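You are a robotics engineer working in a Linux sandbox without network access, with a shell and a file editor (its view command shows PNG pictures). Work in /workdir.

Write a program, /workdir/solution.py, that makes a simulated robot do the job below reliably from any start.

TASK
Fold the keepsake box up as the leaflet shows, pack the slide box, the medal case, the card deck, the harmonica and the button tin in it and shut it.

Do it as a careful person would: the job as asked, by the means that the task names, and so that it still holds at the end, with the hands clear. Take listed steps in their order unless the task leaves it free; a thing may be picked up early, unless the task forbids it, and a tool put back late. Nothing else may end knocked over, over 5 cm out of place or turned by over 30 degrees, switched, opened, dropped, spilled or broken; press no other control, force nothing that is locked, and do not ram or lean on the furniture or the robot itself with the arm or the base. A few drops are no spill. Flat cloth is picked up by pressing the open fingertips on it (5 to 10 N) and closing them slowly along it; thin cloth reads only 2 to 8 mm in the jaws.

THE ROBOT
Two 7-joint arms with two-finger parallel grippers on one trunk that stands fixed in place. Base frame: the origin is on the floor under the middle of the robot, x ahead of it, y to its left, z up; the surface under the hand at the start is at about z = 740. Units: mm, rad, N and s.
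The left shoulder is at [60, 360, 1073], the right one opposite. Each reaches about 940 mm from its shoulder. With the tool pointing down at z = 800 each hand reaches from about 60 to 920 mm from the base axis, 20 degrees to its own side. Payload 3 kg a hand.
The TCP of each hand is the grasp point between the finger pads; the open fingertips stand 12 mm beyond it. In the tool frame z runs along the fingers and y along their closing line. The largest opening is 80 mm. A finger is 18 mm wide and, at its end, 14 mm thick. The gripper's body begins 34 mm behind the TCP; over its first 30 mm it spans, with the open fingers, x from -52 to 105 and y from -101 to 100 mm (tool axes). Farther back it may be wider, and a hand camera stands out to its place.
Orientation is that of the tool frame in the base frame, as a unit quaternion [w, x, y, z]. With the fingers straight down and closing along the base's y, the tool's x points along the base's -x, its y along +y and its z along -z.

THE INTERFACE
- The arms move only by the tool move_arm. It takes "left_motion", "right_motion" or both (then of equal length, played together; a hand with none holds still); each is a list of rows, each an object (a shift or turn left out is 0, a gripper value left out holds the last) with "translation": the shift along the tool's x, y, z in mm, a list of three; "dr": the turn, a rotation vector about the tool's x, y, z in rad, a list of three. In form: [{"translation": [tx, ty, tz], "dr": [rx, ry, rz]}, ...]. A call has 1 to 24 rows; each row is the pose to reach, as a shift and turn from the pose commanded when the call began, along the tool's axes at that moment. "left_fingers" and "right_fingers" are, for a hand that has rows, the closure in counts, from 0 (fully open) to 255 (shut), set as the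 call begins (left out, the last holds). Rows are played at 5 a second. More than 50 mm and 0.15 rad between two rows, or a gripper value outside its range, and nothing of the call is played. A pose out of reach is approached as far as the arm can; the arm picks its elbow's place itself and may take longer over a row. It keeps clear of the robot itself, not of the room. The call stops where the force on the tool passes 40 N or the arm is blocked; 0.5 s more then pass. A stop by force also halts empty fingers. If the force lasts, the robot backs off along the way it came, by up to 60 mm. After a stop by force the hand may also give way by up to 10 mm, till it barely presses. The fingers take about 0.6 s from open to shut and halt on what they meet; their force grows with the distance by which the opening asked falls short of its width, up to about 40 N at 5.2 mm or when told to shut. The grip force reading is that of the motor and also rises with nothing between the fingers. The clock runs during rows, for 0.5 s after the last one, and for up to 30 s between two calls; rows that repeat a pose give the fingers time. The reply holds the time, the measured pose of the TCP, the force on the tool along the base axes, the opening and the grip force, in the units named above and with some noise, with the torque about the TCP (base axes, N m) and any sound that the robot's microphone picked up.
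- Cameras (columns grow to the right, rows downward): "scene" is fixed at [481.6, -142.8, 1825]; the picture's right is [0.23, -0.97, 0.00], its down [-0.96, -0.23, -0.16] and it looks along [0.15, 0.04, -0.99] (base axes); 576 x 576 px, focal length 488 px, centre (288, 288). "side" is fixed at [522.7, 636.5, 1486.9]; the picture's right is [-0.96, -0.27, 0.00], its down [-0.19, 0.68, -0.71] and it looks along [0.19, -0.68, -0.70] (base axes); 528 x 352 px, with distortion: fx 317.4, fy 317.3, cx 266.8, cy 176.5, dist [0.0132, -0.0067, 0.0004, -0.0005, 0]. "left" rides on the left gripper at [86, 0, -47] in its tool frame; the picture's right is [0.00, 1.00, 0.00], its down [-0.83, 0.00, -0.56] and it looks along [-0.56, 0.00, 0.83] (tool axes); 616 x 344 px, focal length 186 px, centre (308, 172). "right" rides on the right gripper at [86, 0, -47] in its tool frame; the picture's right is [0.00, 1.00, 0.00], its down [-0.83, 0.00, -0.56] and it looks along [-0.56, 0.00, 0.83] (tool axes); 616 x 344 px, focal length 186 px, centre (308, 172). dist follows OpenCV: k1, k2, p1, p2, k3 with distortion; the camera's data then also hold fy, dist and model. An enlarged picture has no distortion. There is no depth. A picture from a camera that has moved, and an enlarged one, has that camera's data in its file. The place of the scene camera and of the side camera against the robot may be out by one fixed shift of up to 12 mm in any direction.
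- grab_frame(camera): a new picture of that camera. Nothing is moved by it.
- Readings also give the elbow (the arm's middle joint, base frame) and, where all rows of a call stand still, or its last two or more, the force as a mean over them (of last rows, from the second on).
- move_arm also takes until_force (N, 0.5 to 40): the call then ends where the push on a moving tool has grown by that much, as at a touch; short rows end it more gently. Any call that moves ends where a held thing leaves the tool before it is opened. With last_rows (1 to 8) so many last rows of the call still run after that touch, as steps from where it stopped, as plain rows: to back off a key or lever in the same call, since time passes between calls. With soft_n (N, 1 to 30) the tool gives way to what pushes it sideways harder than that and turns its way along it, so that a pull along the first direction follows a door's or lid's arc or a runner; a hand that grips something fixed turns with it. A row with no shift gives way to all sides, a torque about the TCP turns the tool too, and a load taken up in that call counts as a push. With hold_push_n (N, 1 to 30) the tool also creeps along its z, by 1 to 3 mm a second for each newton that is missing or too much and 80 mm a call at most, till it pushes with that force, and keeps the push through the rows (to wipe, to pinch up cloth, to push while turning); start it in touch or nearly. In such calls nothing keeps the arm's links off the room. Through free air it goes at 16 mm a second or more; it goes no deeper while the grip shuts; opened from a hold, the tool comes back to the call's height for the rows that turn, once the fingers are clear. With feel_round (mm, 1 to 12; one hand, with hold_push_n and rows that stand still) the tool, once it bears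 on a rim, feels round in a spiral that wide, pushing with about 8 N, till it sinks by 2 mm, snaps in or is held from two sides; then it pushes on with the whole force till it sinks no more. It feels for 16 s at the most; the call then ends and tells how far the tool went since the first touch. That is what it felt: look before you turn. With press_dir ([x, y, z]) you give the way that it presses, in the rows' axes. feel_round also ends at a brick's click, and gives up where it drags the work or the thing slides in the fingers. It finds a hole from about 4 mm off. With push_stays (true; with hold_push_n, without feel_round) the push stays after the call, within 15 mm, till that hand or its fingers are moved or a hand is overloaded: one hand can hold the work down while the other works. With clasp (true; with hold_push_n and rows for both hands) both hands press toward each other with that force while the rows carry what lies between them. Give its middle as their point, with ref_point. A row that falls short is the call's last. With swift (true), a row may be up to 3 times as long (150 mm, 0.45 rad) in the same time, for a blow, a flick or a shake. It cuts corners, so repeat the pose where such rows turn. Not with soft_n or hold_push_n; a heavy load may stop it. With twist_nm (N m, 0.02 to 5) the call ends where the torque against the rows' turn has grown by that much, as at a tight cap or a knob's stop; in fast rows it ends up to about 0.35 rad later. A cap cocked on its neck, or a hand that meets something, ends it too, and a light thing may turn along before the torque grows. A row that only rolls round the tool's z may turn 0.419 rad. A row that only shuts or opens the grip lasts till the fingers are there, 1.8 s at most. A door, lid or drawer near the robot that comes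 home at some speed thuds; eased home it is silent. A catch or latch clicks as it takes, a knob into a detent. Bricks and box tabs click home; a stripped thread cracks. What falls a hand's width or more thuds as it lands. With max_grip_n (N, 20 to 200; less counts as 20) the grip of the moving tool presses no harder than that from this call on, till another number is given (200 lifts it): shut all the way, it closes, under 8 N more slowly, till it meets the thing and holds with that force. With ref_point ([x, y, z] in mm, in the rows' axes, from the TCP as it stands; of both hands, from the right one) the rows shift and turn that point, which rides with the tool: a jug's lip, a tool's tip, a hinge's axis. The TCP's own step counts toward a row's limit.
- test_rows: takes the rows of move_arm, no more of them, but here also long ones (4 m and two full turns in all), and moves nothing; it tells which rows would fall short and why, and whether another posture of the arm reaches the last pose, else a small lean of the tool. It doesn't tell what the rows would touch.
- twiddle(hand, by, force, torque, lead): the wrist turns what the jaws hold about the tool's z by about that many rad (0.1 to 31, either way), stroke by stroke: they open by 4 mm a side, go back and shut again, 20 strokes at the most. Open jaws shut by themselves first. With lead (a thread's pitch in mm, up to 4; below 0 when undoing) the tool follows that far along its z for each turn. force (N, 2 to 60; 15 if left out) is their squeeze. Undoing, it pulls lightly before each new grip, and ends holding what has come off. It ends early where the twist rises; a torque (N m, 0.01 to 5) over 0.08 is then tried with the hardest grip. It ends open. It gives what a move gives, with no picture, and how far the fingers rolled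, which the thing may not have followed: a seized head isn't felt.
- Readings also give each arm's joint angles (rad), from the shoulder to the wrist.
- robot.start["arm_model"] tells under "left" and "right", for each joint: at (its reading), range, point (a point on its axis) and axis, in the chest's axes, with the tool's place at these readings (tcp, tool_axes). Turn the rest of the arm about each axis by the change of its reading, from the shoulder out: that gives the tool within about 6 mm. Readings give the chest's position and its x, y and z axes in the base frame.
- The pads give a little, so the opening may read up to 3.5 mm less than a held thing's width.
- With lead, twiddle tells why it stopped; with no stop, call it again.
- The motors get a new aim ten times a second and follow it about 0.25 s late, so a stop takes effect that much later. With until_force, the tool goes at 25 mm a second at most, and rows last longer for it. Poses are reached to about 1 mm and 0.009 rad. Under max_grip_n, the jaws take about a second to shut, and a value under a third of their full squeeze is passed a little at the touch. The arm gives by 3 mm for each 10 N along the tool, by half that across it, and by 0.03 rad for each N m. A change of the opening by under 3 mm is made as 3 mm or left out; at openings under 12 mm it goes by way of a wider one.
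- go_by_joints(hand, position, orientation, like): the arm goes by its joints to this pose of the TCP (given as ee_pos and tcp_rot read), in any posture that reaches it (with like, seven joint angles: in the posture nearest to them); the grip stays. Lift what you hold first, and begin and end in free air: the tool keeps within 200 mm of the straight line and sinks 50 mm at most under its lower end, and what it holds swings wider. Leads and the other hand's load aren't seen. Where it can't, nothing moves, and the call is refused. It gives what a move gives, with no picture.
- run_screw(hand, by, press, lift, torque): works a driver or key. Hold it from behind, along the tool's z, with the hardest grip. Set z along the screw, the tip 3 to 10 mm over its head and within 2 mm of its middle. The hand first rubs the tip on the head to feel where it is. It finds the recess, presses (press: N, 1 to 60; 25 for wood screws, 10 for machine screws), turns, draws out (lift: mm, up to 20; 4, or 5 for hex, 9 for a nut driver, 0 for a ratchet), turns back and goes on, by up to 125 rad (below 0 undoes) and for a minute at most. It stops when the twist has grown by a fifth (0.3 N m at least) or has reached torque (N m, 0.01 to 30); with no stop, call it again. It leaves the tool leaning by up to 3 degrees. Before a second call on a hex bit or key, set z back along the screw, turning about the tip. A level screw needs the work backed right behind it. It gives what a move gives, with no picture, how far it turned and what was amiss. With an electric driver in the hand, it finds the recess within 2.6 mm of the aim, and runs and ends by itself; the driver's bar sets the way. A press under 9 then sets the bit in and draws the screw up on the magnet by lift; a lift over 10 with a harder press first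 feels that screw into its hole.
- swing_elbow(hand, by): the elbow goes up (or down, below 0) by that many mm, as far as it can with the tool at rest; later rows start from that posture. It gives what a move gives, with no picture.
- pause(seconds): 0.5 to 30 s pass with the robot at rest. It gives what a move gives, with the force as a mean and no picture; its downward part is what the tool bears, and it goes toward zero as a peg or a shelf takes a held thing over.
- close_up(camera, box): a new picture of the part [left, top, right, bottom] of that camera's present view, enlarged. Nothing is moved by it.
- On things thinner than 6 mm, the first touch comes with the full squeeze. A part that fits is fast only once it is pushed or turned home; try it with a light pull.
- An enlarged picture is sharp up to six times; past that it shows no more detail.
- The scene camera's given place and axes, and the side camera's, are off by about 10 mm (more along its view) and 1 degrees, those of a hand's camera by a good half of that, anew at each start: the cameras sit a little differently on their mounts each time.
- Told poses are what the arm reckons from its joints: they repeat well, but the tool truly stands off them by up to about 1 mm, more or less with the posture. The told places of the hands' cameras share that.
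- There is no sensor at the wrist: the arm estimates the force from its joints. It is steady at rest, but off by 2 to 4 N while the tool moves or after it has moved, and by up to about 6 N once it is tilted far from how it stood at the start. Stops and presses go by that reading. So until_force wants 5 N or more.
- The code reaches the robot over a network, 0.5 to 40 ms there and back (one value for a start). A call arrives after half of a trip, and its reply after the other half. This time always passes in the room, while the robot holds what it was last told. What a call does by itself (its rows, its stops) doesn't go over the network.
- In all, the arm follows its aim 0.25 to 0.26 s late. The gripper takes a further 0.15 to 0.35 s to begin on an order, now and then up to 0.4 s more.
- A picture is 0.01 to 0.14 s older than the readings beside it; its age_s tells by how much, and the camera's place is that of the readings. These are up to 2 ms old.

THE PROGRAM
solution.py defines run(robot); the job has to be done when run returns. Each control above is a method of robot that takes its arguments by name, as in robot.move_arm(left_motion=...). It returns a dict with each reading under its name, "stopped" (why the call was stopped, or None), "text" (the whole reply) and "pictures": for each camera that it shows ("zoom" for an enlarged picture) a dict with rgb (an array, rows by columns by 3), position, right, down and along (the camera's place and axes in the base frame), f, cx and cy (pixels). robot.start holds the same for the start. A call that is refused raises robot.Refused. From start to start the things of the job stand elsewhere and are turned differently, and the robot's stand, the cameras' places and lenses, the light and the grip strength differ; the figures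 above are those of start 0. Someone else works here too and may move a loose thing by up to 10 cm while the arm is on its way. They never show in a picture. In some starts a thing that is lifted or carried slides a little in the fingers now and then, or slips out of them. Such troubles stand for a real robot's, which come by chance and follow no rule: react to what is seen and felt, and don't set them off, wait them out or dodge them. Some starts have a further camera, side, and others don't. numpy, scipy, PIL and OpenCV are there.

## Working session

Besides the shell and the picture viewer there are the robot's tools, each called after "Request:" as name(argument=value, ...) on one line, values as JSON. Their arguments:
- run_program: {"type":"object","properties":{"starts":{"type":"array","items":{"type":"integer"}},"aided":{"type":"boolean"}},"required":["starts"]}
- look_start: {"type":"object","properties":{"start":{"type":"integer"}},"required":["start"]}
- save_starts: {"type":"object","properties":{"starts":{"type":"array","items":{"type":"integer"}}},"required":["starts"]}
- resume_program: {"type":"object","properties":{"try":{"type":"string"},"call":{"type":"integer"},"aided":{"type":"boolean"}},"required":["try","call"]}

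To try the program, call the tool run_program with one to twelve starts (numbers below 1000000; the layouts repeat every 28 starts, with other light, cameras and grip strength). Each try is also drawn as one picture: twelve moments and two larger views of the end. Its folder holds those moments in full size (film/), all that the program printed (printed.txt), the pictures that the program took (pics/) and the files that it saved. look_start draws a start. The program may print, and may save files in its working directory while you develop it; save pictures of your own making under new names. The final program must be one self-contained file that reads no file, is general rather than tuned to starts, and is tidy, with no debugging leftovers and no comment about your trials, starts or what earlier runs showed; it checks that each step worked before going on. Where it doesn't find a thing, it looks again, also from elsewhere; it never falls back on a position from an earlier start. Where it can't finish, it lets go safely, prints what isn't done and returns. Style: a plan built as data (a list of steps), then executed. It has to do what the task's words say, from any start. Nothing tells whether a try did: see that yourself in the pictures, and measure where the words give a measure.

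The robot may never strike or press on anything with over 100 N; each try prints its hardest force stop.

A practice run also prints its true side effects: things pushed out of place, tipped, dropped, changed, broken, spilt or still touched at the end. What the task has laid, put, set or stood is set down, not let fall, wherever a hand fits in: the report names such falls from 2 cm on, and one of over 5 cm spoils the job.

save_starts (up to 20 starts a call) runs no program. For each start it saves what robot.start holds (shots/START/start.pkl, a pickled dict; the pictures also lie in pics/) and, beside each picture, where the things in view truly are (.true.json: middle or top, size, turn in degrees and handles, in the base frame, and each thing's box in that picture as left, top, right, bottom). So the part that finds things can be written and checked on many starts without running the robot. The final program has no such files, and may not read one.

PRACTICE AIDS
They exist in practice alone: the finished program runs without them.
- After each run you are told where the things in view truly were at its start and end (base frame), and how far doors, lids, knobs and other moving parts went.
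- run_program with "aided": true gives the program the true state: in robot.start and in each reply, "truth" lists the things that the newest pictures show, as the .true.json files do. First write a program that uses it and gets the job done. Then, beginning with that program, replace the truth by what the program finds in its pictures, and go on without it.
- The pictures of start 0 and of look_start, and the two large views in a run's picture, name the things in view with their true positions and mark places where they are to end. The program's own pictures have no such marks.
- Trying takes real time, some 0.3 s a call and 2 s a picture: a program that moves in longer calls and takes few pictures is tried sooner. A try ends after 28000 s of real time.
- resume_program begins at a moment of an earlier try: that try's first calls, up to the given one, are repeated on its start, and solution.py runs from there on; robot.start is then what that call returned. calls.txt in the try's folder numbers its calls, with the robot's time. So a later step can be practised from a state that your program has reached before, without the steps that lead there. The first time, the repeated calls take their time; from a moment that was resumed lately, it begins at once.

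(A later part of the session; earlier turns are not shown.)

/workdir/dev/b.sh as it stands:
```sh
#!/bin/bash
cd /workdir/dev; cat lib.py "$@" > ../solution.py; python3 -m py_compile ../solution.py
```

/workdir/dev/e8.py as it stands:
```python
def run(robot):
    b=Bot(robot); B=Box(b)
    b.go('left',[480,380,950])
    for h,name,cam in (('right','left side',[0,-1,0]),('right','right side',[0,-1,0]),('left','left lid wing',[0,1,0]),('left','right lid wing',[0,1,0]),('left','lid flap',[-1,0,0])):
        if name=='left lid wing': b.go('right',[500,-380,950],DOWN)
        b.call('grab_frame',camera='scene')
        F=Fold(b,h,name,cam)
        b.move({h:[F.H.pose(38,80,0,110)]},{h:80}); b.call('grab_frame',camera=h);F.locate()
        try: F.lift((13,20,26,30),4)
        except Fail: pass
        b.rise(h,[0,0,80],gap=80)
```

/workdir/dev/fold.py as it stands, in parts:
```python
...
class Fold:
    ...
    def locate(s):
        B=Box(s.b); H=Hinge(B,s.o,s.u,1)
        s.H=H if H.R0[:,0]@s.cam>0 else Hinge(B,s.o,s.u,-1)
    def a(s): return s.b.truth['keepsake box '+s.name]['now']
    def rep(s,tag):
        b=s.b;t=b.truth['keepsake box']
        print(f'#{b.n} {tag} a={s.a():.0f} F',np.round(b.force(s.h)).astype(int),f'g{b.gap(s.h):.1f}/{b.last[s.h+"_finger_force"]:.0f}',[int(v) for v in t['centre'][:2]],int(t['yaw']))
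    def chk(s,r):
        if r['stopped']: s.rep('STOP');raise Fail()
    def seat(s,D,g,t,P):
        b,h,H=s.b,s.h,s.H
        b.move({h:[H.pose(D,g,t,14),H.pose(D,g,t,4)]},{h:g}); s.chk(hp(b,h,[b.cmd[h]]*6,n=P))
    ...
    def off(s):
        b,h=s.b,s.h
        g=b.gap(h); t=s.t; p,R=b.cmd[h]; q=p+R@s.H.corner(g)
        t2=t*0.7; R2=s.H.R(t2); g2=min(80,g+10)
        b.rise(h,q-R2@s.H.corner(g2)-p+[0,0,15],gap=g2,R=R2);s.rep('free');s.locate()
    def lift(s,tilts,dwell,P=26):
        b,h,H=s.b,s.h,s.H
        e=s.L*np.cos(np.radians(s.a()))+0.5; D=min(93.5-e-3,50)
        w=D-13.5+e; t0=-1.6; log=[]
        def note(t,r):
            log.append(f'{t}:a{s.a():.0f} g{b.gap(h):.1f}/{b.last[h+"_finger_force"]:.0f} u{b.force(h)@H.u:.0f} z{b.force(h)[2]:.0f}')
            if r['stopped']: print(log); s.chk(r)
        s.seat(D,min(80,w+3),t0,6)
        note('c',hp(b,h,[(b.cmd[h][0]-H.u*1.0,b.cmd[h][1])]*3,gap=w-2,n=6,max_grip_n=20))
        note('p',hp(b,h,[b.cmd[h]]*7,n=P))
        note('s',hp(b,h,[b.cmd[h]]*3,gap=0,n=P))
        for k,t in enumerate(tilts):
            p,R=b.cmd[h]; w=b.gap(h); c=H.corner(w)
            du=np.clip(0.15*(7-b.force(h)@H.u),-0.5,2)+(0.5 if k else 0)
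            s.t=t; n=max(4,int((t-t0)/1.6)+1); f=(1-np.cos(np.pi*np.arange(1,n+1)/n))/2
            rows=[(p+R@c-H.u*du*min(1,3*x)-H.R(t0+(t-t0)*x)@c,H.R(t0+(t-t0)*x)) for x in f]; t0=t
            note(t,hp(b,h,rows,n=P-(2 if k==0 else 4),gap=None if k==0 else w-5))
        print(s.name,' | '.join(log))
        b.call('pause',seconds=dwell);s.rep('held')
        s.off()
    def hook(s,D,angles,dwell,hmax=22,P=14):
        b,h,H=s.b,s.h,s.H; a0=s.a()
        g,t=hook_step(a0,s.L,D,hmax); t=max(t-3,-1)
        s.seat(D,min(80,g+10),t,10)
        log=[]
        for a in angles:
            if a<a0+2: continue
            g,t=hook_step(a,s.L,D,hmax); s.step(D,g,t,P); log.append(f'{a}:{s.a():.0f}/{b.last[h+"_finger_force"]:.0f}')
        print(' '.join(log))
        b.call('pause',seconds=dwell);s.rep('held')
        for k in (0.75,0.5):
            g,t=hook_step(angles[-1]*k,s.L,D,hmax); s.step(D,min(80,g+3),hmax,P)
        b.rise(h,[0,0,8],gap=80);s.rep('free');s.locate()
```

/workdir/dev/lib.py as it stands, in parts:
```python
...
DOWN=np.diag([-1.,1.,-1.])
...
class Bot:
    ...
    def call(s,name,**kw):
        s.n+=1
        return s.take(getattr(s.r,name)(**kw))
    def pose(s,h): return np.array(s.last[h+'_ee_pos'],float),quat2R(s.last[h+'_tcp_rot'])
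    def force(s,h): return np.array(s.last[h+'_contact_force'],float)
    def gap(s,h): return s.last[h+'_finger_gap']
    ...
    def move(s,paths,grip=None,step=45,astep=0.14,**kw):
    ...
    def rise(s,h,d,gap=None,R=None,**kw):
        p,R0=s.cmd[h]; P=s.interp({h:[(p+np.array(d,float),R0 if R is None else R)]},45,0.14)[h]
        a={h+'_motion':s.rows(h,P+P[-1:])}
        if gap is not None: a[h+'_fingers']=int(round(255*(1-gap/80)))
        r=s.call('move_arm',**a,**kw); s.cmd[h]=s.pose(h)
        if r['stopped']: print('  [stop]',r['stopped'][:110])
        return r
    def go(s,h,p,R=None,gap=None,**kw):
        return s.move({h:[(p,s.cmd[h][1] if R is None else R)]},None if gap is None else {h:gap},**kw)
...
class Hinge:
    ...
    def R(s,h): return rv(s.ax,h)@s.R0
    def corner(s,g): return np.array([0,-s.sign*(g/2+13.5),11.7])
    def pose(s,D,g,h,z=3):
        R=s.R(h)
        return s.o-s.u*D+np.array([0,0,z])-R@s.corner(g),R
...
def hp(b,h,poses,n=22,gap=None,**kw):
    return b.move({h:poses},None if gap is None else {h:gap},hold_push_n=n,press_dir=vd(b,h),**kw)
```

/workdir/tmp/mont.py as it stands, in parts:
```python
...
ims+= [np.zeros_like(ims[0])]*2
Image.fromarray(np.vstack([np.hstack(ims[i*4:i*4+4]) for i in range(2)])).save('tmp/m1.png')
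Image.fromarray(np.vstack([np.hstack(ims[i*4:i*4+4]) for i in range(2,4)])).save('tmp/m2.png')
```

Request:
run_program(starts=[10], aided=true)

```text
start 10: the program crashed; ended at 85 s after 51 calls; force stops 1, the hardest at 40 N; side effects: keep box right dust is still touched; picture: runs/030_start10/film.png
truly, at the start (base frame, mm): keepsake box middle [622.0, -43.0, 741.0], turned -4.0 degrees; slide box middle [656.0, 464.0, 750.0], turned 52.0 degrees; keepsake box inside top [622.0, -42.0, 743.0], turned -4.0 degrees; medal case middle [811.0, 419.0, 750.0], turned -10.0 degrees; card deck middle [537.0, -503.0, 749.0], turned -175.0 degrees; harmonica middle [652.0, -360.0, 749.0], turned 114.0 degrees; button tin middle [883.0, -291.0, 750.0], turned -138.0 degrees; keepsake box inner wall middle [607.0, -232.0, 741.0], turned to 0.0 degrees (shut 90.0, open 0.0); keepsake box left front ear middle [485.0, -166.0, 741.0], turned to -0.0 degrees (shut 90.0, open 0.0); keepsake box wall top middle [610.0, -204.0, 741.0], turned to -0.0 degrees (shut 90.0, open 0.0); keepsake box left back ear middle [505.0, 97.0, 741.0], turned to 0.0 degrees (shut 90.0, open 0.0); keepsake box back wall middle [632.0, 88.0, 741.0], turned to -0.0 degrees (shut 90.0, open 0.0); keepsake box front wall middle [612.0, -175.0, 741.0], turned to -0.0 degrees (shut 90.0, open 0.0); keepsake box left lid wing middle [524.0, 227.0, 741.0], turned to 0.0 degrees (shut 90.0, open 0.0); keepsake box lid middle [641.0, 215.0, 741.0], turned to 0.0 degrees (shut 90.0, open 0.0); keepsake box left side middle [495.0, -34.0, 741.0], turned to 0.0 degrees (shut 90.0, open 0.0)
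truly, at the end (base frame, mm): keepsake box middle [613.0, -47.0, 742.0], turned -2.0 degrees; slide box middle [656.0, 464.0, 750.0], turned 52.0 degrees; keepsake box inside top [613.0, -45.0, 743.0], turned -2.0 degrees; medal case middle [811.0, 419.0, 750.0], turned -10.0 degrees; card deck middle [537.0, -503.0, 749.0], turned -175.0 degrees; harmonica middle [652.0, -360.0, 749.0], turned 114.0 degrees; button tin middle [883.0, -291.0, 750.0], turned -138.0 degrees; keepsake box right lid wing middle [740.0, 212.0, 741.0], turned to -0.0 degrees (shut 90.0, open 0.0); keepsake box lid middle [622.0, 213.0, 741.0], turned to 0.0 degrees (shut 90.0, open 0.0); keepsake box right back ear middle [743.0, 81.0, 752.0], turned to 0.0 degrees (shut 90.0, open 0.0); keepsake box lid flap middle [627.0, 335.0, 742.0], turned to 0.1 degrees (shut 90.0, open 0.0); keepsake box back wall middle [618.0, 86.0, 742.0], turned to -0.1 degrees (shut 90.0, open 0.0); keepsake box left lid wing middle [506.0, 220.0, 745.0], turned to 9.6 degrees (shut 90.0, open 0.0); leaflet middle [1000.0, 126.0, 873.0], turned -84.0 degrees; keepsake box right side middle [738.0, -51.0, 752.0], turned to 23.8 degrees (shut 90.0, open 0.0); keepsake box inner wall middle [606.0, -236.0, 742.0], turned to -0.0 degrees (shut 90.0, open 0.0)
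truly, parts that move: keepsake box inner wall turns from 90 (shut) to 0 (open) degrees: 0 at the start, 0 to 0 on the way, -0 at the end; keepsake box left front ear turns from 90 (shut) to 0 (open) degrees: -0 at the start, -0 to -0 on the way, 0 at the end; keepsake box wall top turns from 90 (shut) to 0 (open) degrees: -0 at the start, -0 to -0 on the way, -0 at the end; keepsake box left back ear turns from 90 (shut) to 0 (open) degrees: 0 at the start, 0 to 0 on the way, 0 at the end; keepsake box back wall turns from 90 (shut) to 0 (open) degrees: -0 at the start, -0.1 to -0 on the way, -0.1 at the end; keepsake box front wall turns from 90 (shut) to 0 (open) degrees: -0 at the start, -0 to -0 on the way, 0 at the end; keepsake box left lid wing turns from 90 (shut) to 0 (open) degrees: 0 at the start, 0 to 28.9 on the way, 9.6 at the end; keepsake box lid turns from 90 (shut) to 0 (open) degrees: 0 at the start, 0 to 0.1 on the way, 0 at the end
  [stop] stopped in row 1 (right hand): the force on the tool passed its limit at 40 N (the readings are from after the
['c:a0 g74.8/0 u1 z8', 'p:a0 g74.8/0 u2 z25', 's:a0 g63.2/0 u3 z3']
#9 STOP a=0 F [-3  1  3] g63.2/0 [626, -43] -4
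right side c:a-0 g75.9/2 u0 z6 | p:a0 g75.9/2 u-6 z28 | s:a0 g68.3/16 u5 z23 | 13:a20 g67.0/17 u8 z26 | 20:a31 g65.3/8 u7 z24 | 26:a41 g63.2/6 u9 z23 | 30:a48 g61.3/8 u5 z23
#23 held a=48 F [ 6 -3 22] g61.0/7 [626, -43] -4
#24 free a=24 F [1 2 0] g71.0/0 [620, -43] -4
left lid wing c:a0 g75.1/0 u2 z5 | p:a0 g75.1/1 u7 z29 | s:a-0 g58.9/16 u10 z26 | 13:a18 g57.8/17 u10 z30 | 20:a29 g56.4/9 u7 z28 | 26:a10 g50.5/0 u1 z25 | 30:a10 g43.2/0 u-2 z23
#39 held a=10 F [ 2  0 23] g43.2/0 [626, -44] -4
#40 free a=10 F [1 0 0] g53.2/0 [625, -43] -4
Traceback (most recent call last):
  File "solution.py", line 200, in run
    try: F.lift((13,20,26,30),4)
         ~~~~~~^^^^^^^^^^^^^^^^^
  File "solution.py", line 175, in lift
    note(t,hp(b,h,rows,n=P-(2 if k==0 else 4),gap=None if k==0 else w-5))
           ~~^^^^^^^^^^^^^^^^^^^^^^^^^^^^^^^^^^^^^^^^^^^^^^^^^^^^^^^^^^^
  File "solution.py", line 121, in hp
    return b.move({h:poses},None if gap is None else {h:gap},hold_push_n=n,press_dir=vd(b,h),**kw)
           ~~~~~~^^^^^^^^^^^^^^^^^^^^^^^^^^^^^^^^^^^^^^^^^^^^^^^^^^^^^^^^^^^^^^^^^^^^^^^^^^^^^^^^^
  File "solution.py", line 51, in move
    r=s.call('move_arm',**a)
  File "solution.py", line 24, in call
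    return s.take(getattr(s.r,name)(**kw))
                  ~~~~~~~~~~~~~~~~~^^^^^^
Refused: 271 is not a number from 0 to 255
```

```bash
cd /workdir && python3 - <<'EOF'
s=open('/workdir/dev/fold.py').read()
s=s.replace("""        note('p',hp(b,h,[b.cmd[h]]*7,n=P))
""","""        p,R=b.cmd[h]; c=H.corner(b.gap(h)); t0=0.3
        note('p',hp(b,h,[(p+R@c-H.R(t0)@c,H.R(t0))]*7,n=P))
        log.append('tilt%.1f'%np.degrees(np.arcsin(b.pose(h)[1][:,2]@H.u)))
""").replace("def lift(s,tilts,dwell,P=26)","def lift(s,tilts,dwell,P=28)").replace("gap=None if k==0 else w-5))","gap=None if k==0 else w-5.5))\n            if b.last[h+'_finger_force']<2: break")
s=s.replace("log.append(f'{t}:a{s.a():.0f} g","if t in ('c',) and not r['stopped']: return\n            log.append(f'{t}:a{s.a():.0f} g")
s=s.replace("b.call('pause',seconds=dwell);s.rep('held')\n        s.off()","b.call('pause',seconds=dwell)\n        s.off()")
open('/workdir/dev/fold.py','w').write(s)
s=open('/workdir/dev/e8.py').read()
s=s.replace("""        try: F.lift((13,20,26,30),4)
        except Fail: pass
""","""        for k in range(3):
            try: F.lift((13,20,26,30),3)
            except Fail: b.rise(h,[0,0,20],gap=80); F.locate()
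            if F.L*np.sin(np.radians(F.a()))>20.5: break
""")
open('/workdir/dev/e8.py','w').write(s)
EOF
dev/b.sh fold.py e8.py
```

```text
(no output)
```

Request:
run_program(starts=[10], aided=true)

```text
start 10: the program ran to its end; ended at 248 s after 127 calls; force stops 6, the hardest at 40 N; side effects: none; picture: runs/031_start10/film.png
truly, at the start (base frame, mm): keepsake box middle [622.0, -43.0, 741.0], turned -4.0 degrees; slide box middle [656.0, 464.0, 750.0], turned 52.0 degrees; keepsake box inside top [622.0, -42.0, 743.0], turned -4.0 degrees; medal case middle [811.0, 419.0, 750.0], turned -10.0 degrees; card deck middle [537.0, -503.0, 749.0], turned -175.0 degrees; harmonica middle [652.0, -360.0, 749.0], turned 114.0 degrees; button tin middle [883.0, -291.0, 750.0], turned -138.0 degrees; keepsake box inner wall middle [607.0, -232.0, 741.0], turned to 0.0 degrees (shut 90.0, open 0.0); keepsake box left front ear middle [485.0, -166.0, 741.0], turned to -0.0 degrees (shut 90.0, open 0.0); keepsake box wall top middle [610.0, -204.0, 741.0], turned to -0.0 degrees (shut 90.0, open 0.0); keepsake box left back ear middle [505.0, 97.0, 741.0], turned to 0.0 degrees (shut 90.0, open 0.0); keepsake box back wall middle [632.0, 88.0, 741.0], turned to -0.0 degrees (shut 90.0, open 0.0); keepsake box front wall middle [612.0, -175.0, 741.0], turned to -0.0 degrees (shut 90.0, open 0.0); keepsake box left lid wing middle [524.0, 227.0, 741.0], turned to 0.0 degrees (shut 90.0, open 0.0); keepsake box lid middle [641.0, 215.0, 741.0], turned to 0.0 degrees (shut 90.0, open 0.0); keepsake box left side middle [495.0, -34.0, 741.0], turned to 0.0 degrees (shut 90.0, open 0.0)
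truly, at the end (base frame, mm): keepsake box middle [651.0, -41.0, 742.0], turned -5.0 degrees; slide box middle [656.0, 464.0, 750.0], turned 52.0 degrees; keepsake box inside top [651.0, -40.0, 743.0], turned -5.0 degrees; medal case middle [811.0, 419.0, 750.0], turned -10.0 degrees; card deck middle [537.0, -503.0, 749.0], turned -175.0 degrees; harmonica middle [652.0, -360.0, 749.0], turned 114.0 degrees; button tin middle [883.0, -291.0, 750.0], turned -138.0 degrees; keepsake box lid flap middle [684.0, 335.0, 754.0], turned to 34.7 degrees (shut 90.0, open 0.0); keepsake box lid middle [673.0, 217.0, 741.0], turned to 0.0 degrees (shut 90.0, open 0.0); keepsake box left lid wing middle [561.0, 230.0, 753.0], turned to 35.1 degrees (shut 90.0, open 0.0); keepsake box right lid wing middle [791.0, 210.0, 742.0], turned to 0.8 degrees (shut 90.0, open 0.0); keepsake box back wall middle [662.0, 90.0, 742.0], turned to -0.0 degrees (shut 90.0, open 0.0); keepsake box left back ear middle [539.0, 101.0, 754.0], turned to -0.0 degrees (shut 90.0, open 0.0); keepsake box right back ear middle [789.0, 79.0, 742.0], turned to 0.1 degrees (shut 90.0, open 0.0); keepsake box inner wall middle [634.0, -230.0, 742.0], turned to -0.0 degrees (shut 90.0, open 0.0); keepsake box left front ear middle [516.0, -162.0, 754.0], turned to -0.0 degrees (shut 90.0, open 0.0)
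truly, parts that move: keepsake box inner wall turns from 90 (shut) to 0 (open) degrees: 0 at the start, 0 to 0 on the way, -0 at the end; keepsake box left front ear turns from 90 (shut) to 0 (open) degrees: -0 at the start, -0 to -0 on the way, -0 at the end; keepsake box wall top turns from 90 (shut) to 0 (open) degrees: -0 at the start, -0 to -0 on the way, -0 at the end; keepsake box left back ear turns from 90 (shut) to 0 (open) degrees: 0 at the start, 0 to 0 on the way, -0 at the end; keepsake box back wall turns from 90 (shut) to 0 (open) degrees: -0 at the start, -0 to -0 on the way, -0 at the end; keepsake box front wall turns from 90 (shut) to 0 (open) degrees: -0 at the start, -0 to 0.1 on the way, 0 at the end; keepsake box left lid wing turns from 90 (shut) to 0 (open) degrees: 0 at the start, 0 to 66.4 on the way, 35.1 at the end; keepsake box lid turns from 90 (shut) to 0 (open) degrees: 0 at the start, 0 to 0 on the way, 0 at the end
74.0/17 u3 z28 | 13:a17 g72.9/15 u8 z33 | 20:a29 g71.3/10 u8 z29 | 26:a9 g64.5/0 u2 z27
#14 free a=9 F [0 0 3] g74.5/0 [617, -43] -4
  [stop] stopped in row 4 (right hand): the force on the tool passed its limit at 40 N (the readings are from after the
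left side p:a9 g74.0/0 u5 z28 | tilt-1.7 | s:a9 g70.7/17 u4 z27 | 13:a26 g69.1/17 u5 z32 | 20:a38 g67.2/8 u4 z28 | 26:a49 g64.3/6 u3 z28 | 30:a57 g61.3/7 u2 z26
#25 free a=29 F [ 1  1 -2] g71.3/0 [618, -44] -4
  [stop] stopped in row 7 (right hand): the force on the tool passed its limit at 40 N (the readings are from after the
['p:a0 g75.6/2 u-3 z28', 'tilt-0.8', 's:a0 g75.1/18 u-3 z28', '13:a0 g71.3/0 u1 z2']
#35 STOP a=0 F [ 1 -1  2] g71.3/0 [619, -44] -4
right side p:a0 g75.9/3 u-3 z28 | tilt-0.9 | s:a0 g75.3/18 u-3 z28 | 13:a0 g20.8/0 u-4 z22
#44 free a=0 F [ 0  0 -1] g27.3/0 [636, -42] -4
  [stop] stopped in row 7 (right hand): the force on the tool passed its limit at 40 N (the readings are from after the
['p:a0 g75.9/2 u-2 z28', 'tilt-0.8', 's:a0 g75.1/18 u-2 z28', '13:a0 g71.8/0 u0 z2']
#50 STOP a=0 F [0 0 2] g71.8/0 [639, -43] -4
left lid wing p:a0 g74.8/0 u8 z31 | tilt-1.6 | s:a0 g74.5/18 u9 z29 | 13:a20 g72.9/19 u9 z34 | 20:a4 g65.9/0 u1 z27
#65 free a=4 F [ 3 -1  4] g75.9/0 [633, -42] -4
left lid wing p:a4 g76.1/3 u8 z30 | tilt-1.6 | s:a4 g75.9/18 u7 z28 | 13:a27 g73.7/17 u8 z32 | 20:a42 g70.5/7 u4 z29 | 26:a56 g66.2/4 u0 z26 | 30:a66 g61.8/4 u-1 z24
#76 free a=35 F [ 1 -1  0] g71.6/0 [632, -41] -4
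  [stop] stopped in row 8 (left hand): the force on the tool passed its limit at 40 N (the readings are from after the 
['p:a1 g75.6/2 u-2 z29', 'tilt-0.8', 's:a1 g74.8/17 u-2 z28', '13:a0 g64.5/0 u0 z5']
#86 STOP a=0 F [ 0 -2  5] g64.5/0 [634, -41] -4
  [stop] stopped in row 1 (left hand): the force on the tool passed its limit at 40 N (the readings are from after the 
['p:a-0 g74.2/0 u-2 z28', 'tilt-0.0', 's:a0 g2.2/0 u-2 z5']
#92 STOP a=0 F [-2  1  5] g2.2/0 [641, -40] -5
right lid wing p:a0 g75.3/1 u-0 z29 | tilt-0.6 | s:a0 g74.0/16 u-2 z28 | 13:a1 g29.2/3 u-8 z22 | 20:a1 g23.0/0 u-5 z23
#102 free a=1 F [-1  0  3] g32.9/0 [653, -41] -6
lid flap p:a0 g75.6/3 u1 z29 | tilt-1.5 | s:a0 g74.5/17 u1 z29 | 13:a22 g72.9/16 u4 z30 | 20:a37 g70.2/6 u4 z27 | 26:a13 g62.6/0 u1 z27
#116 free a=13 F [0 0 5] g72.1/0 [652, -38] -5
lid flap p:a13 g75.1/0 u1 z30 | tilt-1.5 | s:a14 g71.8/16 u1 z27 | 13:a37 g68.3/16 u3 z31 | 20:a52 g64.5/3 u3 z26 | 26:a65 g59.4/0 u2 z25
#126 free a=35 F [1 0 2] g69.4/0 [651, -41] -5
```

```bash
cd /workdir && python3 - <<'EOF'
s=open('/workdir/dev/fold.py').read()
i=s.index('    def lift(');j=s.index('    def hook(')
s=s[:i]+'''    def lift(s,tilts,dwell,P=26):
        b,h,H=s.b,s.h,s.H
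        e=s.L*np.cos(np.radians(s.a()))+0.5; D=min(93.5-e-3,50)
        w=D-13.5+e; s.t=-1.6; log=[]; k=b.squeeze/10.4
        gf=lambda:b.last[h+'_finger_force']
        def note(t,r):
            if t not in ('c',) or r['stopped']: log.append(f'{t}:a{s.a():.0f} g{b.gap(h):.1f}/{gf():.0f} u{b.force(h)@H.u:.0f} z{b.force(h)[2]:.0f}')
            if r['stopped']: print(log); s.chk(r)
        def turn(t,n,P,gap=None,side=None,up=0):
            p,R=b.cmd[h]; c=H.corner(b.gap(h)); t0=s.t; s.t=t
            du=0 if side is None else np.clip(0.15*(side-b.force(h)@H.u),-1,1.5)
            f=(1-np.cos(np.pi*np.arange(1,n+1)/n))/2 if abs(t-t0)>3 else np.ones(n)
            return hp(b,h,[(p+R@c-H.u*du*min(1,3*x)+[0,0,up*x]-H.R(t0+(t-t0)*x)@c,H.R(t0+(t-t0)*x)) for x in f],n=P,gap=gap)
        s.seat(D,min(80,w+3),s.t,6)
        note('c',hp(b,h,[(b.cmd[h][0]-H.u*1.0,b.cmd[h][1])]*3,gap=w-2,n=6,max_grip_n=20))
        note('p',turn(0,7,P))
        tl=np.degrees(np.arcsin(b.pose(h)[1][:,2]@H.u)); log.append('%.1f'%tl)
        g=b.gap(h)-16/k
        note('s',turn(s.t-max(0,tl+1.6),4,P,gap=g,side=4)); log.append('%.1f'%np.degrees(np.arcsin(b.pose(h)[1][:,2]@H.u)))
        for i,t in enumerate(tilts):
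            if i and gf()<12: g-=3
            note(t,turn(t,max(4,int((t-s.t)/1.6)+1),P-3,gap=g,side=5,up=0.08*(t-s.t)))
            if gf()<1.5: break
        print(s.name,' | '.join(log))
        if dwell: b.call('pause',seconds=dwell)
        s.off()
'''+s[j:]
open('/workdir/dev/fold.py','w').write(s)
s=open('/workdir/dev/e8.py').read()
s=s.replace("F.lift((13,20,26,30),3)","F.lift((19,),0) if F.a()<6 else F.lift((13,21,28),3)")
s=s.replace("    b.go('left',[480,380,950])\n","    b.move({'left':[([480,380,950],DOWN)],'right':[b.cmd['right']]},{'left':0,'right':0});b.call('pause',seconds=0.5);print(b.last['left_finger_force'],b.last['right_finger_force']);b.squeeze=24\n")
open('/workdir/dev/e8.py','w').write(s)
EOF
dev/b.sh fold.py e8.py
```

```text
(no output)
```

Request:
run_program(starts=[10], aided=true)

```text
start 10: the program ran to its end; ended at 223 s after 128 calls; force stops 0; side effects: none; picture: runs/032_start10/film.png
truly, at the start (base frame, mm): keepsake box middle [622.0, -43.0, 741.0], turned -4.0 degrees; slide box middle [656.0, 464.0, 750.0], turned 52.0 degrees; keepsake box inside top [622.0, -42.0, 743.0], turned -4.0 degrees; medal case middle [811.0, 419.0, 750.0], turned -10.0 degrees; card deck middle [537.0, -503.0, 749.0], turned -175.0 degrees; harmonica middle [652.0, -360.0, 749.0], turned 114.0 degrees; button tin middle [883.0, -291.0, 750.0], turned -138.0 degrees; keepsake box inner wall middle [607.0, -232.0, 741.0], turned to 0.0 degrees (shut 90.0, open 0.0); keepsake box left front ear middle [485.0, -166.0, 741.0], turned to -0.0 degrees (shut 90.0, open 0.0); keepsake box wall top middle [610.0, -204.0, 741.0], turned to -0.0 degrees (shut 90.0, open 0.0); keepsake box left back ear middle [505.0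, 97.0, 741.0], turned to 0.0 degrees (shut 90.0, open 0.0); keepsake box back wall middle [632.0, 88.0, 741.0], turned to -0.0 degrees (shut 90.0, open 0.0); keepsake box front wall middle [612.0, -175.0, 741.0], turned to -0.0 degrees (shut 90.0, open 0.0); keepsake box left lid wing middle [524.0, 227.0, 741.0], turned to 0.0 degrees (shut 90.0, open 0.0); keepsake box lid middle [641.0, 215.0, 741.0], turned to 0.0 degrees (shut 90.0, open 0.0); keepsake box left side middle [495.0, -34.0, 741.0], turned to 0.0 degrees (shut 90.0, open 0.0)
truly, at the end (base frame, mm): keepsake box middle [600.0, -46.0, 742.0], turned -1.0 degrees; slide box middle [656.0, 464.0, 750.0], turned 52.0 degrees; keepsake box inside top [600.0, -44.0, 743.0], turned -1.0 degrees; medal case middle [811.0, 419.0, 750.0], turned -10.0 degrees; card deck middle [537.0, -503.0, 749.0], turned -175.0 degrees; harmonica middle [652.0, -360.0, 749.0], turned 114.0 degrees; button tin middle [883.0, -291.0, 750.0], turned -138.0 degrees; keepsake box lid flap middle [610.0, 332.0, 754.0], turned to 35.1 degrees (shut 90.0, open 0.0); keepsake box lid middle [607.0, 214.0, 741.0], turned to 0.0 degrees (shut 90.0, open 0.0); keepsake box left lid wing middle [490.0, 220.0, 746.0], turned to 13.9 degrees (shut 90.0, open 0.0); keepsake box right lid wing middle [724.0, 214.0, 742.0], turned to 0.1 degrees (shut 90.0, open 0.0); keepsake box back wall middle [604.0, 87.0, 741.0], turned to -0.0 degrees (shut 90.0, open 0.0); keepsake box inner wall middle [595.0, -235.0, 742.0], turned to -0.0 degrees (shut 90.0, open 0.0); keepsake box left back ear middle [479.0, 89.0, 751.0], turned to -0.0 degrees (shut 90.0, open 0.0); keepsake box right back ear middle [731.0, 83.0, 742.0], turned to 0.0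 degrees (shut 90.0, open 0.0); keepsake box left front ear middle [472.0, -175.0, 751.0], turned to -0.0 degrees (shut 90.0, open 0.0)
truly, parts that move: keepsake box inner wall turns from 90 (shut) to 0 (open) degrees: 0 at the start, 0 to 0 on the way, -0 at the end; keepsake box left front ear turns from 90 (shut) to 0 (open) degrees: -0 at the start, -0 to -0 on the way, -0 at the end; keepsake box wall top turns from 90 (shut) to 0 (open) degrees: -0 at the start, -0 to -0 on the way, -0 at the end; keepsake box left back ear turns from 90 (shut) to 0 (open) degrees: 0 at the start, 0 to 0 on the way, -0 at the end; keepsake box back wall turns from 90 (shut) to 0 (open) degrees: -0 at the start, -0.1 to -0 on the way, -0 at the end; keepsake box front wall turns from 90 (shut) to 0 (open) degrees: -0 at the start, -0 to -0 on the way, 0 at the end; keepsake box left lid wing turns from 90 (shut) to 0 (open) degrees: 0 at the start, -0.1 to 37.3 on the way, 13.9 at the end; keepsake box lid turns from 90 (shut) to 0 (open) degrees: 0 at the start, 0 to 0.1 on the way, 0 at the end
18.4 18.8
left side p:a0 g74.5/0 u4 z26 | -1.7 | s:a0 g73.7/15 u4 z26 | -1.7 | 19:a6 g66.7/0 u-2 z26
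#12 free a=6 F [-2  1  4] g75.9/0 [617, -44] -4
left side p:a6 g74.5/0 u6 z28 | -1.6 | s:a6 g73.7/14 u3 z24 | -1.7 | 13:a24 g72.1/11 u5 z30 | 21:a34 g69.1/10 u4 z26 | 28:a46 g64.5/7 u0 z26
#22 free a=22 F [ 2  0 -1] g74.5/0 [617, -45] -4
left side p:a23 g73.7/0 u4 z27 | -1.6 | s:a25 g67.2/1 u-1 z26 | -1.8 | 13:a44 g65.9/0 u2 z28
#30 free a=27 F [1 2 2] g75.9/1 [610, -46] -4
right side p:a0 g75.6/2 u-5 z27 | -1.1 | s:a0 g75.3/16 u-2 z27 | -1.3 | 19:a0 g67.5/0 u-1 z25
#41 free a=0 F [0 2 5] g77.2/0 [611, -47] -4
right side p:a0 g75.3/1 u-1 z26 | -1.1 | s:a0 g74.5/14 u-0 z25 | -1.3 | 19:a0 g67.2/0 u-3 z24
#48 free a=0 F [-2  0  5] g77.5/0 [612, -47] -4
right side p:a0 g75.6/1 u-2 z27 | -0.7 | s:a0 g74.5/15 u-0 z26 | -1.1 | 19:a0 g67.2/0 u-1 z25
#55 free a=0 F [-1  2  5] g77.2/0 [613, -47] -4
left lid wing p:a0 g75.6/2 u6 z27 | -1.6 | s:a0 g75.3/16 u6 z27 | -1.5 | 19:a5 g68.0/0 u-2 z27
#67 free a=5 F [2 1 4] g77.8/0 [612, -47] -4
left lid wing p:a-0 g74.8/0 u5 z29 | -0.1 | s:a-0 g69.9/4 u5 z26 | -0.4 | 19:a4 g65.3/0 u3 z30
#74 free a=4 F [ 1 -1  5] g75.3/0 [612, -46] -3
left lid wing p:a4 g74.2/0 u5 z26 | -1.6 | s:a4 g73.7/15 u4 z26 | -1.6 | 19:a37 g69.7/5 u2 z32
#81 free a=14 F [2 0 5] g79.7/0 [610, -45] -3
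right lid wing p:a-0 g75.1/0 u-5 z26 | 0.0 | s:a-0 g69.9/4 u-1 z26 | -0.2 | 19:a0 g65.6/0 u3 z24
#92 free a=0 F [ 1 -1  4] g75.1/0 [607, -46] -3
right lid wing p:a1 g75.9/2 u-3 z27 | -1.3 | s:a1 g75.1/15 u1 z24 | -1.5 | 19:a0 g68.3/0 u-3 z24
#99 free a=0 F [-1  1  3] g78.3/0 [606, -46] -2
right lid wing p:a-0 g74.8/0 u-1 z27 | 0.1 | s:a-0 g68.6/2 u-2 z27 | -0.2 | 19:a0 g65.1/0 u4 z26
#106 free a=0 F [-1  0  6] g75.1/0 [603, -46] -2
lid flap p:a0 g75.9/3 u2 z27 | -1.5 | s:a0 g75.1/13 u2 z27 | -1.6 | 19:a34 g71.3/5 u3 z27
#117 free a=12 F [1 1 5] g79.7/0 [602, -47] -2
lid flap p:a12 g75.6/1 u1 z28 | -1.5 | s:a12 g74.8/14 u1 z27 | -1.5 | 13:a36 g71.3/6 u4 z26 | 21:a52 g66.7/3 u-1 z23 | 28:a66 g62.1/0 u-1 z24
#127 free a=35 F [ 1 -1  0] g72.1/0 [600, -46] -1
```

```bash
cd /workdir && python3 - <<'EOF'
s=open('/workdir/dev/fold.py').read()
i=s.index('    def lift(');j=s.index('    def hook(')
s=s[:i]+'''    def lift(s,tilts,dwell,P=27,G=19):
        b,h,H=s.b,s.h,s.H
        e=s.L*np.cos(np.radians(s.a()))+0.5; D=min(93.5-e-4,50)
        w=D-13.5+e; s.t=-1.6; log=[]; k=b.squeeze/10.4
        gf=lambda:b.last[h+'_finger_force']
        def note(t,r):
            if t not in ('c',) or r['stopped']: log.append(f'{t}:a{s.a():.0f} g{b.gap(h):.1f}/{gf():.0f} u{b.force(h)@H.u:.0f} z{b.force(h)[2]:.0f}'+(' T%.1f %.1f'%(np.array(b.last[h+'_wrist_torque'])@H.ax,np.degrees(np.arcsin(b.pose(h)[1][:,2]@H.u))) if t in('p','s') else ''))
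            if r['stopped']: print(log); s.chk(r)
        def turn(t,n,P,gap=None,du=0,up=0):
            p,R=b.cmd[h]; c=H.corner(b.gap(h)); t0=s.t; s.t=t
            f=np.arange(1,n+1)/n if abs(t-t0)>3 else np.minimum(1,np.arange(1,n+1)/3)
            return hp(b,h,[(p+R@c-H.u*du*x+[0,0,up*x]-H.R(t0+(t-t0)*x)@c,H.R(t0+(t-t0)*x)) for x in f],n=P,gap=gap)
        s.seat(D,min(80,w+4),s.t,6)
        note('c',hp(b,h,[(b.cmd[h][0]-H.u*1.0,b.cmd[h][1])]*3,gap=w-2,n=6,max_grip_n=20))
        note('p',turn(-0.6,7,P))
        g=b.gap(h)-G/k
        note('s',turn(s.t,5,P,gap=g,du=np.clip(0.3*(8-b.force(h)@H.u),0,4)))
        for i,t in enumerate(tilts):
            if i and gf()<12: g-=3
            note(t,turn(t,max(4,int((t-s.t)/1.7)+1),P-3,gap=g,du=2.5 if i==0 else 1,up=0.08*(t-s.t)))
            if gf()<1.5: break
        print(s.name,' | '.join(log))
        if dwell: b.call('pause',seconds=dwell)
        s.off()
'''+s[j:]
s=s.replace("-p+[0,0,15]","-p+[0,0,19]")
open('/workdir/dev/fold.py','w').write(s)
s=open('/workdir/dev/e8.py').read()
s=s.replace("F.lift((19,),0) if F.a()<6 else F.lift((13,21,28),3)","F.lift((17,),0)").replace("range(3)","range(2)").replace(">20.5: break",">3: break")
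open('/workdir/dev/e8.py','w').write(s)
EOF
dev/b.sh fold.py e8.py
```

```text
(no output)
```

Request:
run_program(starts=[10], aided=true)

```text
start 10: the program ran to its end; ended at 106 s after 65 calls; force stops 2, the hardest at 40 N; side effects: none; picture: runs/033_start10/film.png
truly, at the start (base frame, mm): keepsake box middle [622.0, -43.0, 741.0], turned -4.0 degrees; slide box middle [656.0, 464.0, 750.0], turned 52.0 degrees; keepsake box inside top [622.0, -42.0, 743.0], turned -4.0 degrees; medal case middle [811.0, 419.0, 750.0], turned -10.0 degrees; card deck middle [537.0, -503.0, 749.0], turned -175.0 degrees; harmonica middle [652.0, -360.0, 749.0], turned 114.0 degrees; button tin middle [883.0, -291.0, 750.0], turned -138.0 degrees; keepsake box inner wall middle [607.0, -232.0, 741.0], turned to 0.0 degrees (shut 90.0, open 0.0); keepsake box left front ear middle [485.0, -166.0, 741.0], turned to -0.0 degrees (shut 90.0, open 0.0); keepsake box wall top middle [610.0, -204.0, 741.0], turned to -0.0 degrees (shut 90.0, open 0.0); keepsake box left back ear middle [505.0, 97.0, 741.0], turned to 0.0 degrees (shut 90.0, open 0.0); keepsake box back wall middle [632.0, 88.0, 741.0], turned to -0.0 degrees (shut 90.0, open 0.0); keepsake box front wall middle [612.0, -175.0, 741.0], turned to -0.0 degrees (shut 90.0, open 0.0); keepsake box left lid wing middle [524.0, 227.0, 741.0], turned to 0.0 degrees (shut 90.0, open 0.0); keepsake box lid middle [641.0, 215.0, 741.0], turned to 0.0 degrees (shut 90.0, open 0.0); keepsake box left side middle [495.0, -34.0, 741.0], turned to 0.0 degrees (shut 90.0, open 0.0)
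truly, at the end (base frame, mm): keepsake box middle [606.0, -49.0, 742.0], turned -4.0 degrees; slide box middle [656.0, 464.0, 750.0], turned 52.0 degrees; keepsake box inside top [606.0, -47.0, 743.0], turned -4.0 degrees; medal case middle [811.0, 419.0, 750.0], turned -10.0 degrees; card deck middle [537.0, -503.0, 749.0], turned -175.0 degrees; harmonica middle [652.0, -360.0, 749.0], turned 114.0 degrees; button tin middle [883.0, -291.0, 750.0], turned -138.0 degrees; keepsake box lid flap middle [633.0, 332.0, 745.0], turned to 8.8 degrees (shut 90.0, open 0.0); keepsake box lid middle [624.0, 210.0, 741.0], turned to 0.0 degrees (shut 90.0, open 0.0); keepsake box left lid wing middle [508.0, 222.0, 744.0], turned to 6.9 degrees (shut 90.0, open 0.0); keepsake box right lid wing middle [741.0, 205.0, 745.0], turned to 10.5 degrees (shut 90.0, open 0.0); keepsake box back wall middle [615.0, 83.0, 741.0], turned to -0.0 degrees (shut 90.0, open 0.0); keepsake box inner wall middle [593.0, -238.0, 742.0], turned to -0.0 degrees (shut 90.0, open 0.0); keepsake box wall top middle [595.0, -210.0, 742.0], turned to -0.0 degrees (shut 90.0, open 0.0); keepsake box left back ear middle [489.0, 92.0, 744.0], turned to 0.4 degrees (shut 90.0, open 0.0); keepsake box right back ear middle [742.0, 74.0, 742.0], turned to 0.2 degrees (shut 90.0, open 0.0)
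truly, parts that move: keepsake box inner wall turns from 90 (shut) to 0 (open) degrees: 0 at the start, 0 to 0 on the way, -0 at the end; keepsake box left front ear turns from 90 (shut) to 0 (open) degrees: -0 at the start, -0 to 0.1 on the way, 0.1 at the end; keepsake box wall top turns from 90 (shut) to 0 (open) degrees: -0 at the start, -0 to -0 on the way, -0 at the end; keepsake box left back ear turns from 90 (shut) to 0 (open) degrees: 0 at the start, 0 to 0.4 on the way, 0.4 at the end; keepsake box back wall turns from 90 (shut) to 0 (open) degrees: -0 at the start, -0.1 to 0.1 on the way, -0 at the end; keepsake box front wall turns from 90 (shut) to 0 (open) degrees: -0 at the start, -0 to 0.1 on the way, 0.1 at the end; keepsake box left lid wing turns from 90 (shut) to 0 (open) degrees: 0 at the start, 0 to 6.9 on the way, 6.9 at the end; keepsake box lid turns from 90 (shut) to 0 (open) degrees: 0 at the start, 0 to 0.1 on the way, 0 at the end
18.2 18.4
left side p:a0 g73.2/0 u4 z29 T-0.1 -1.8 | s:a0 g69.9/12 u7 z28 T-0.1 -1.8 | 17:a23 g68.0/8 u11 z34
#12 free a=5 F [-1 -1 -1] g78.0/0 [618, -46] -4
  [stop] stopped in row 4 (right hand): the force on the tool passed its limit at 40 N (the readings are from after the
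['p:a0 g74.5/2 u-5 z28 T-0.8 -1.6', 's:a1 g72.9/16 u7 z25 T-1.1 -1.1', '17:a1 g79.9/0 u1 z-0']
#22 STOP a=1 F [ 1 -1  0] g79.9/0 [610, -45] -4
right side p:a1 g74.8/2 u-4 z28 T-1.1 -1.6 | s:a1 g73.4/16 u5 z26 T-0.9 -1.3 | 17:a0 g64.8/0 u3 z27
#30 free a=0 F [0 2 2] g74.8/0 [609, -45] -4
  [stop] stopped in row 11 (left hand): the force on the tool passed its limit at 40 N (the readings are from after the
['p:a0 g74.2/0 u8 z29 T-0.1 -1.7', 's:a0 g73.2/17 u7 z26 T-0.2 -1.7', '17:a7 g79.4/0 u2 z7']
#41 STOP a=7 F [-2  0  7] g79.4/0 [613, -46] -5
right lid wing p:a0 g75.1/3 u-4 z27 T-0.8 -1.5 | s:a1 g74.2/18 u10 z23 T-0.9 -1.1 | 17:a32 g71.0/9 u7 z27
#53 free a=10 F [ 0 -1  3] g79.9/0 [607, -45] -4
lid flap p:a0 g74.2/1 u1 z27 T-0.6 -1.6 | s:a0 g72.6/15 u5 z27 T-0.6 -1.6 | 17:a29 g69.9/8 u10 z30
#64 free a=9 F [ 1 -1  0] g79.9/0 [606, -49] -4
```

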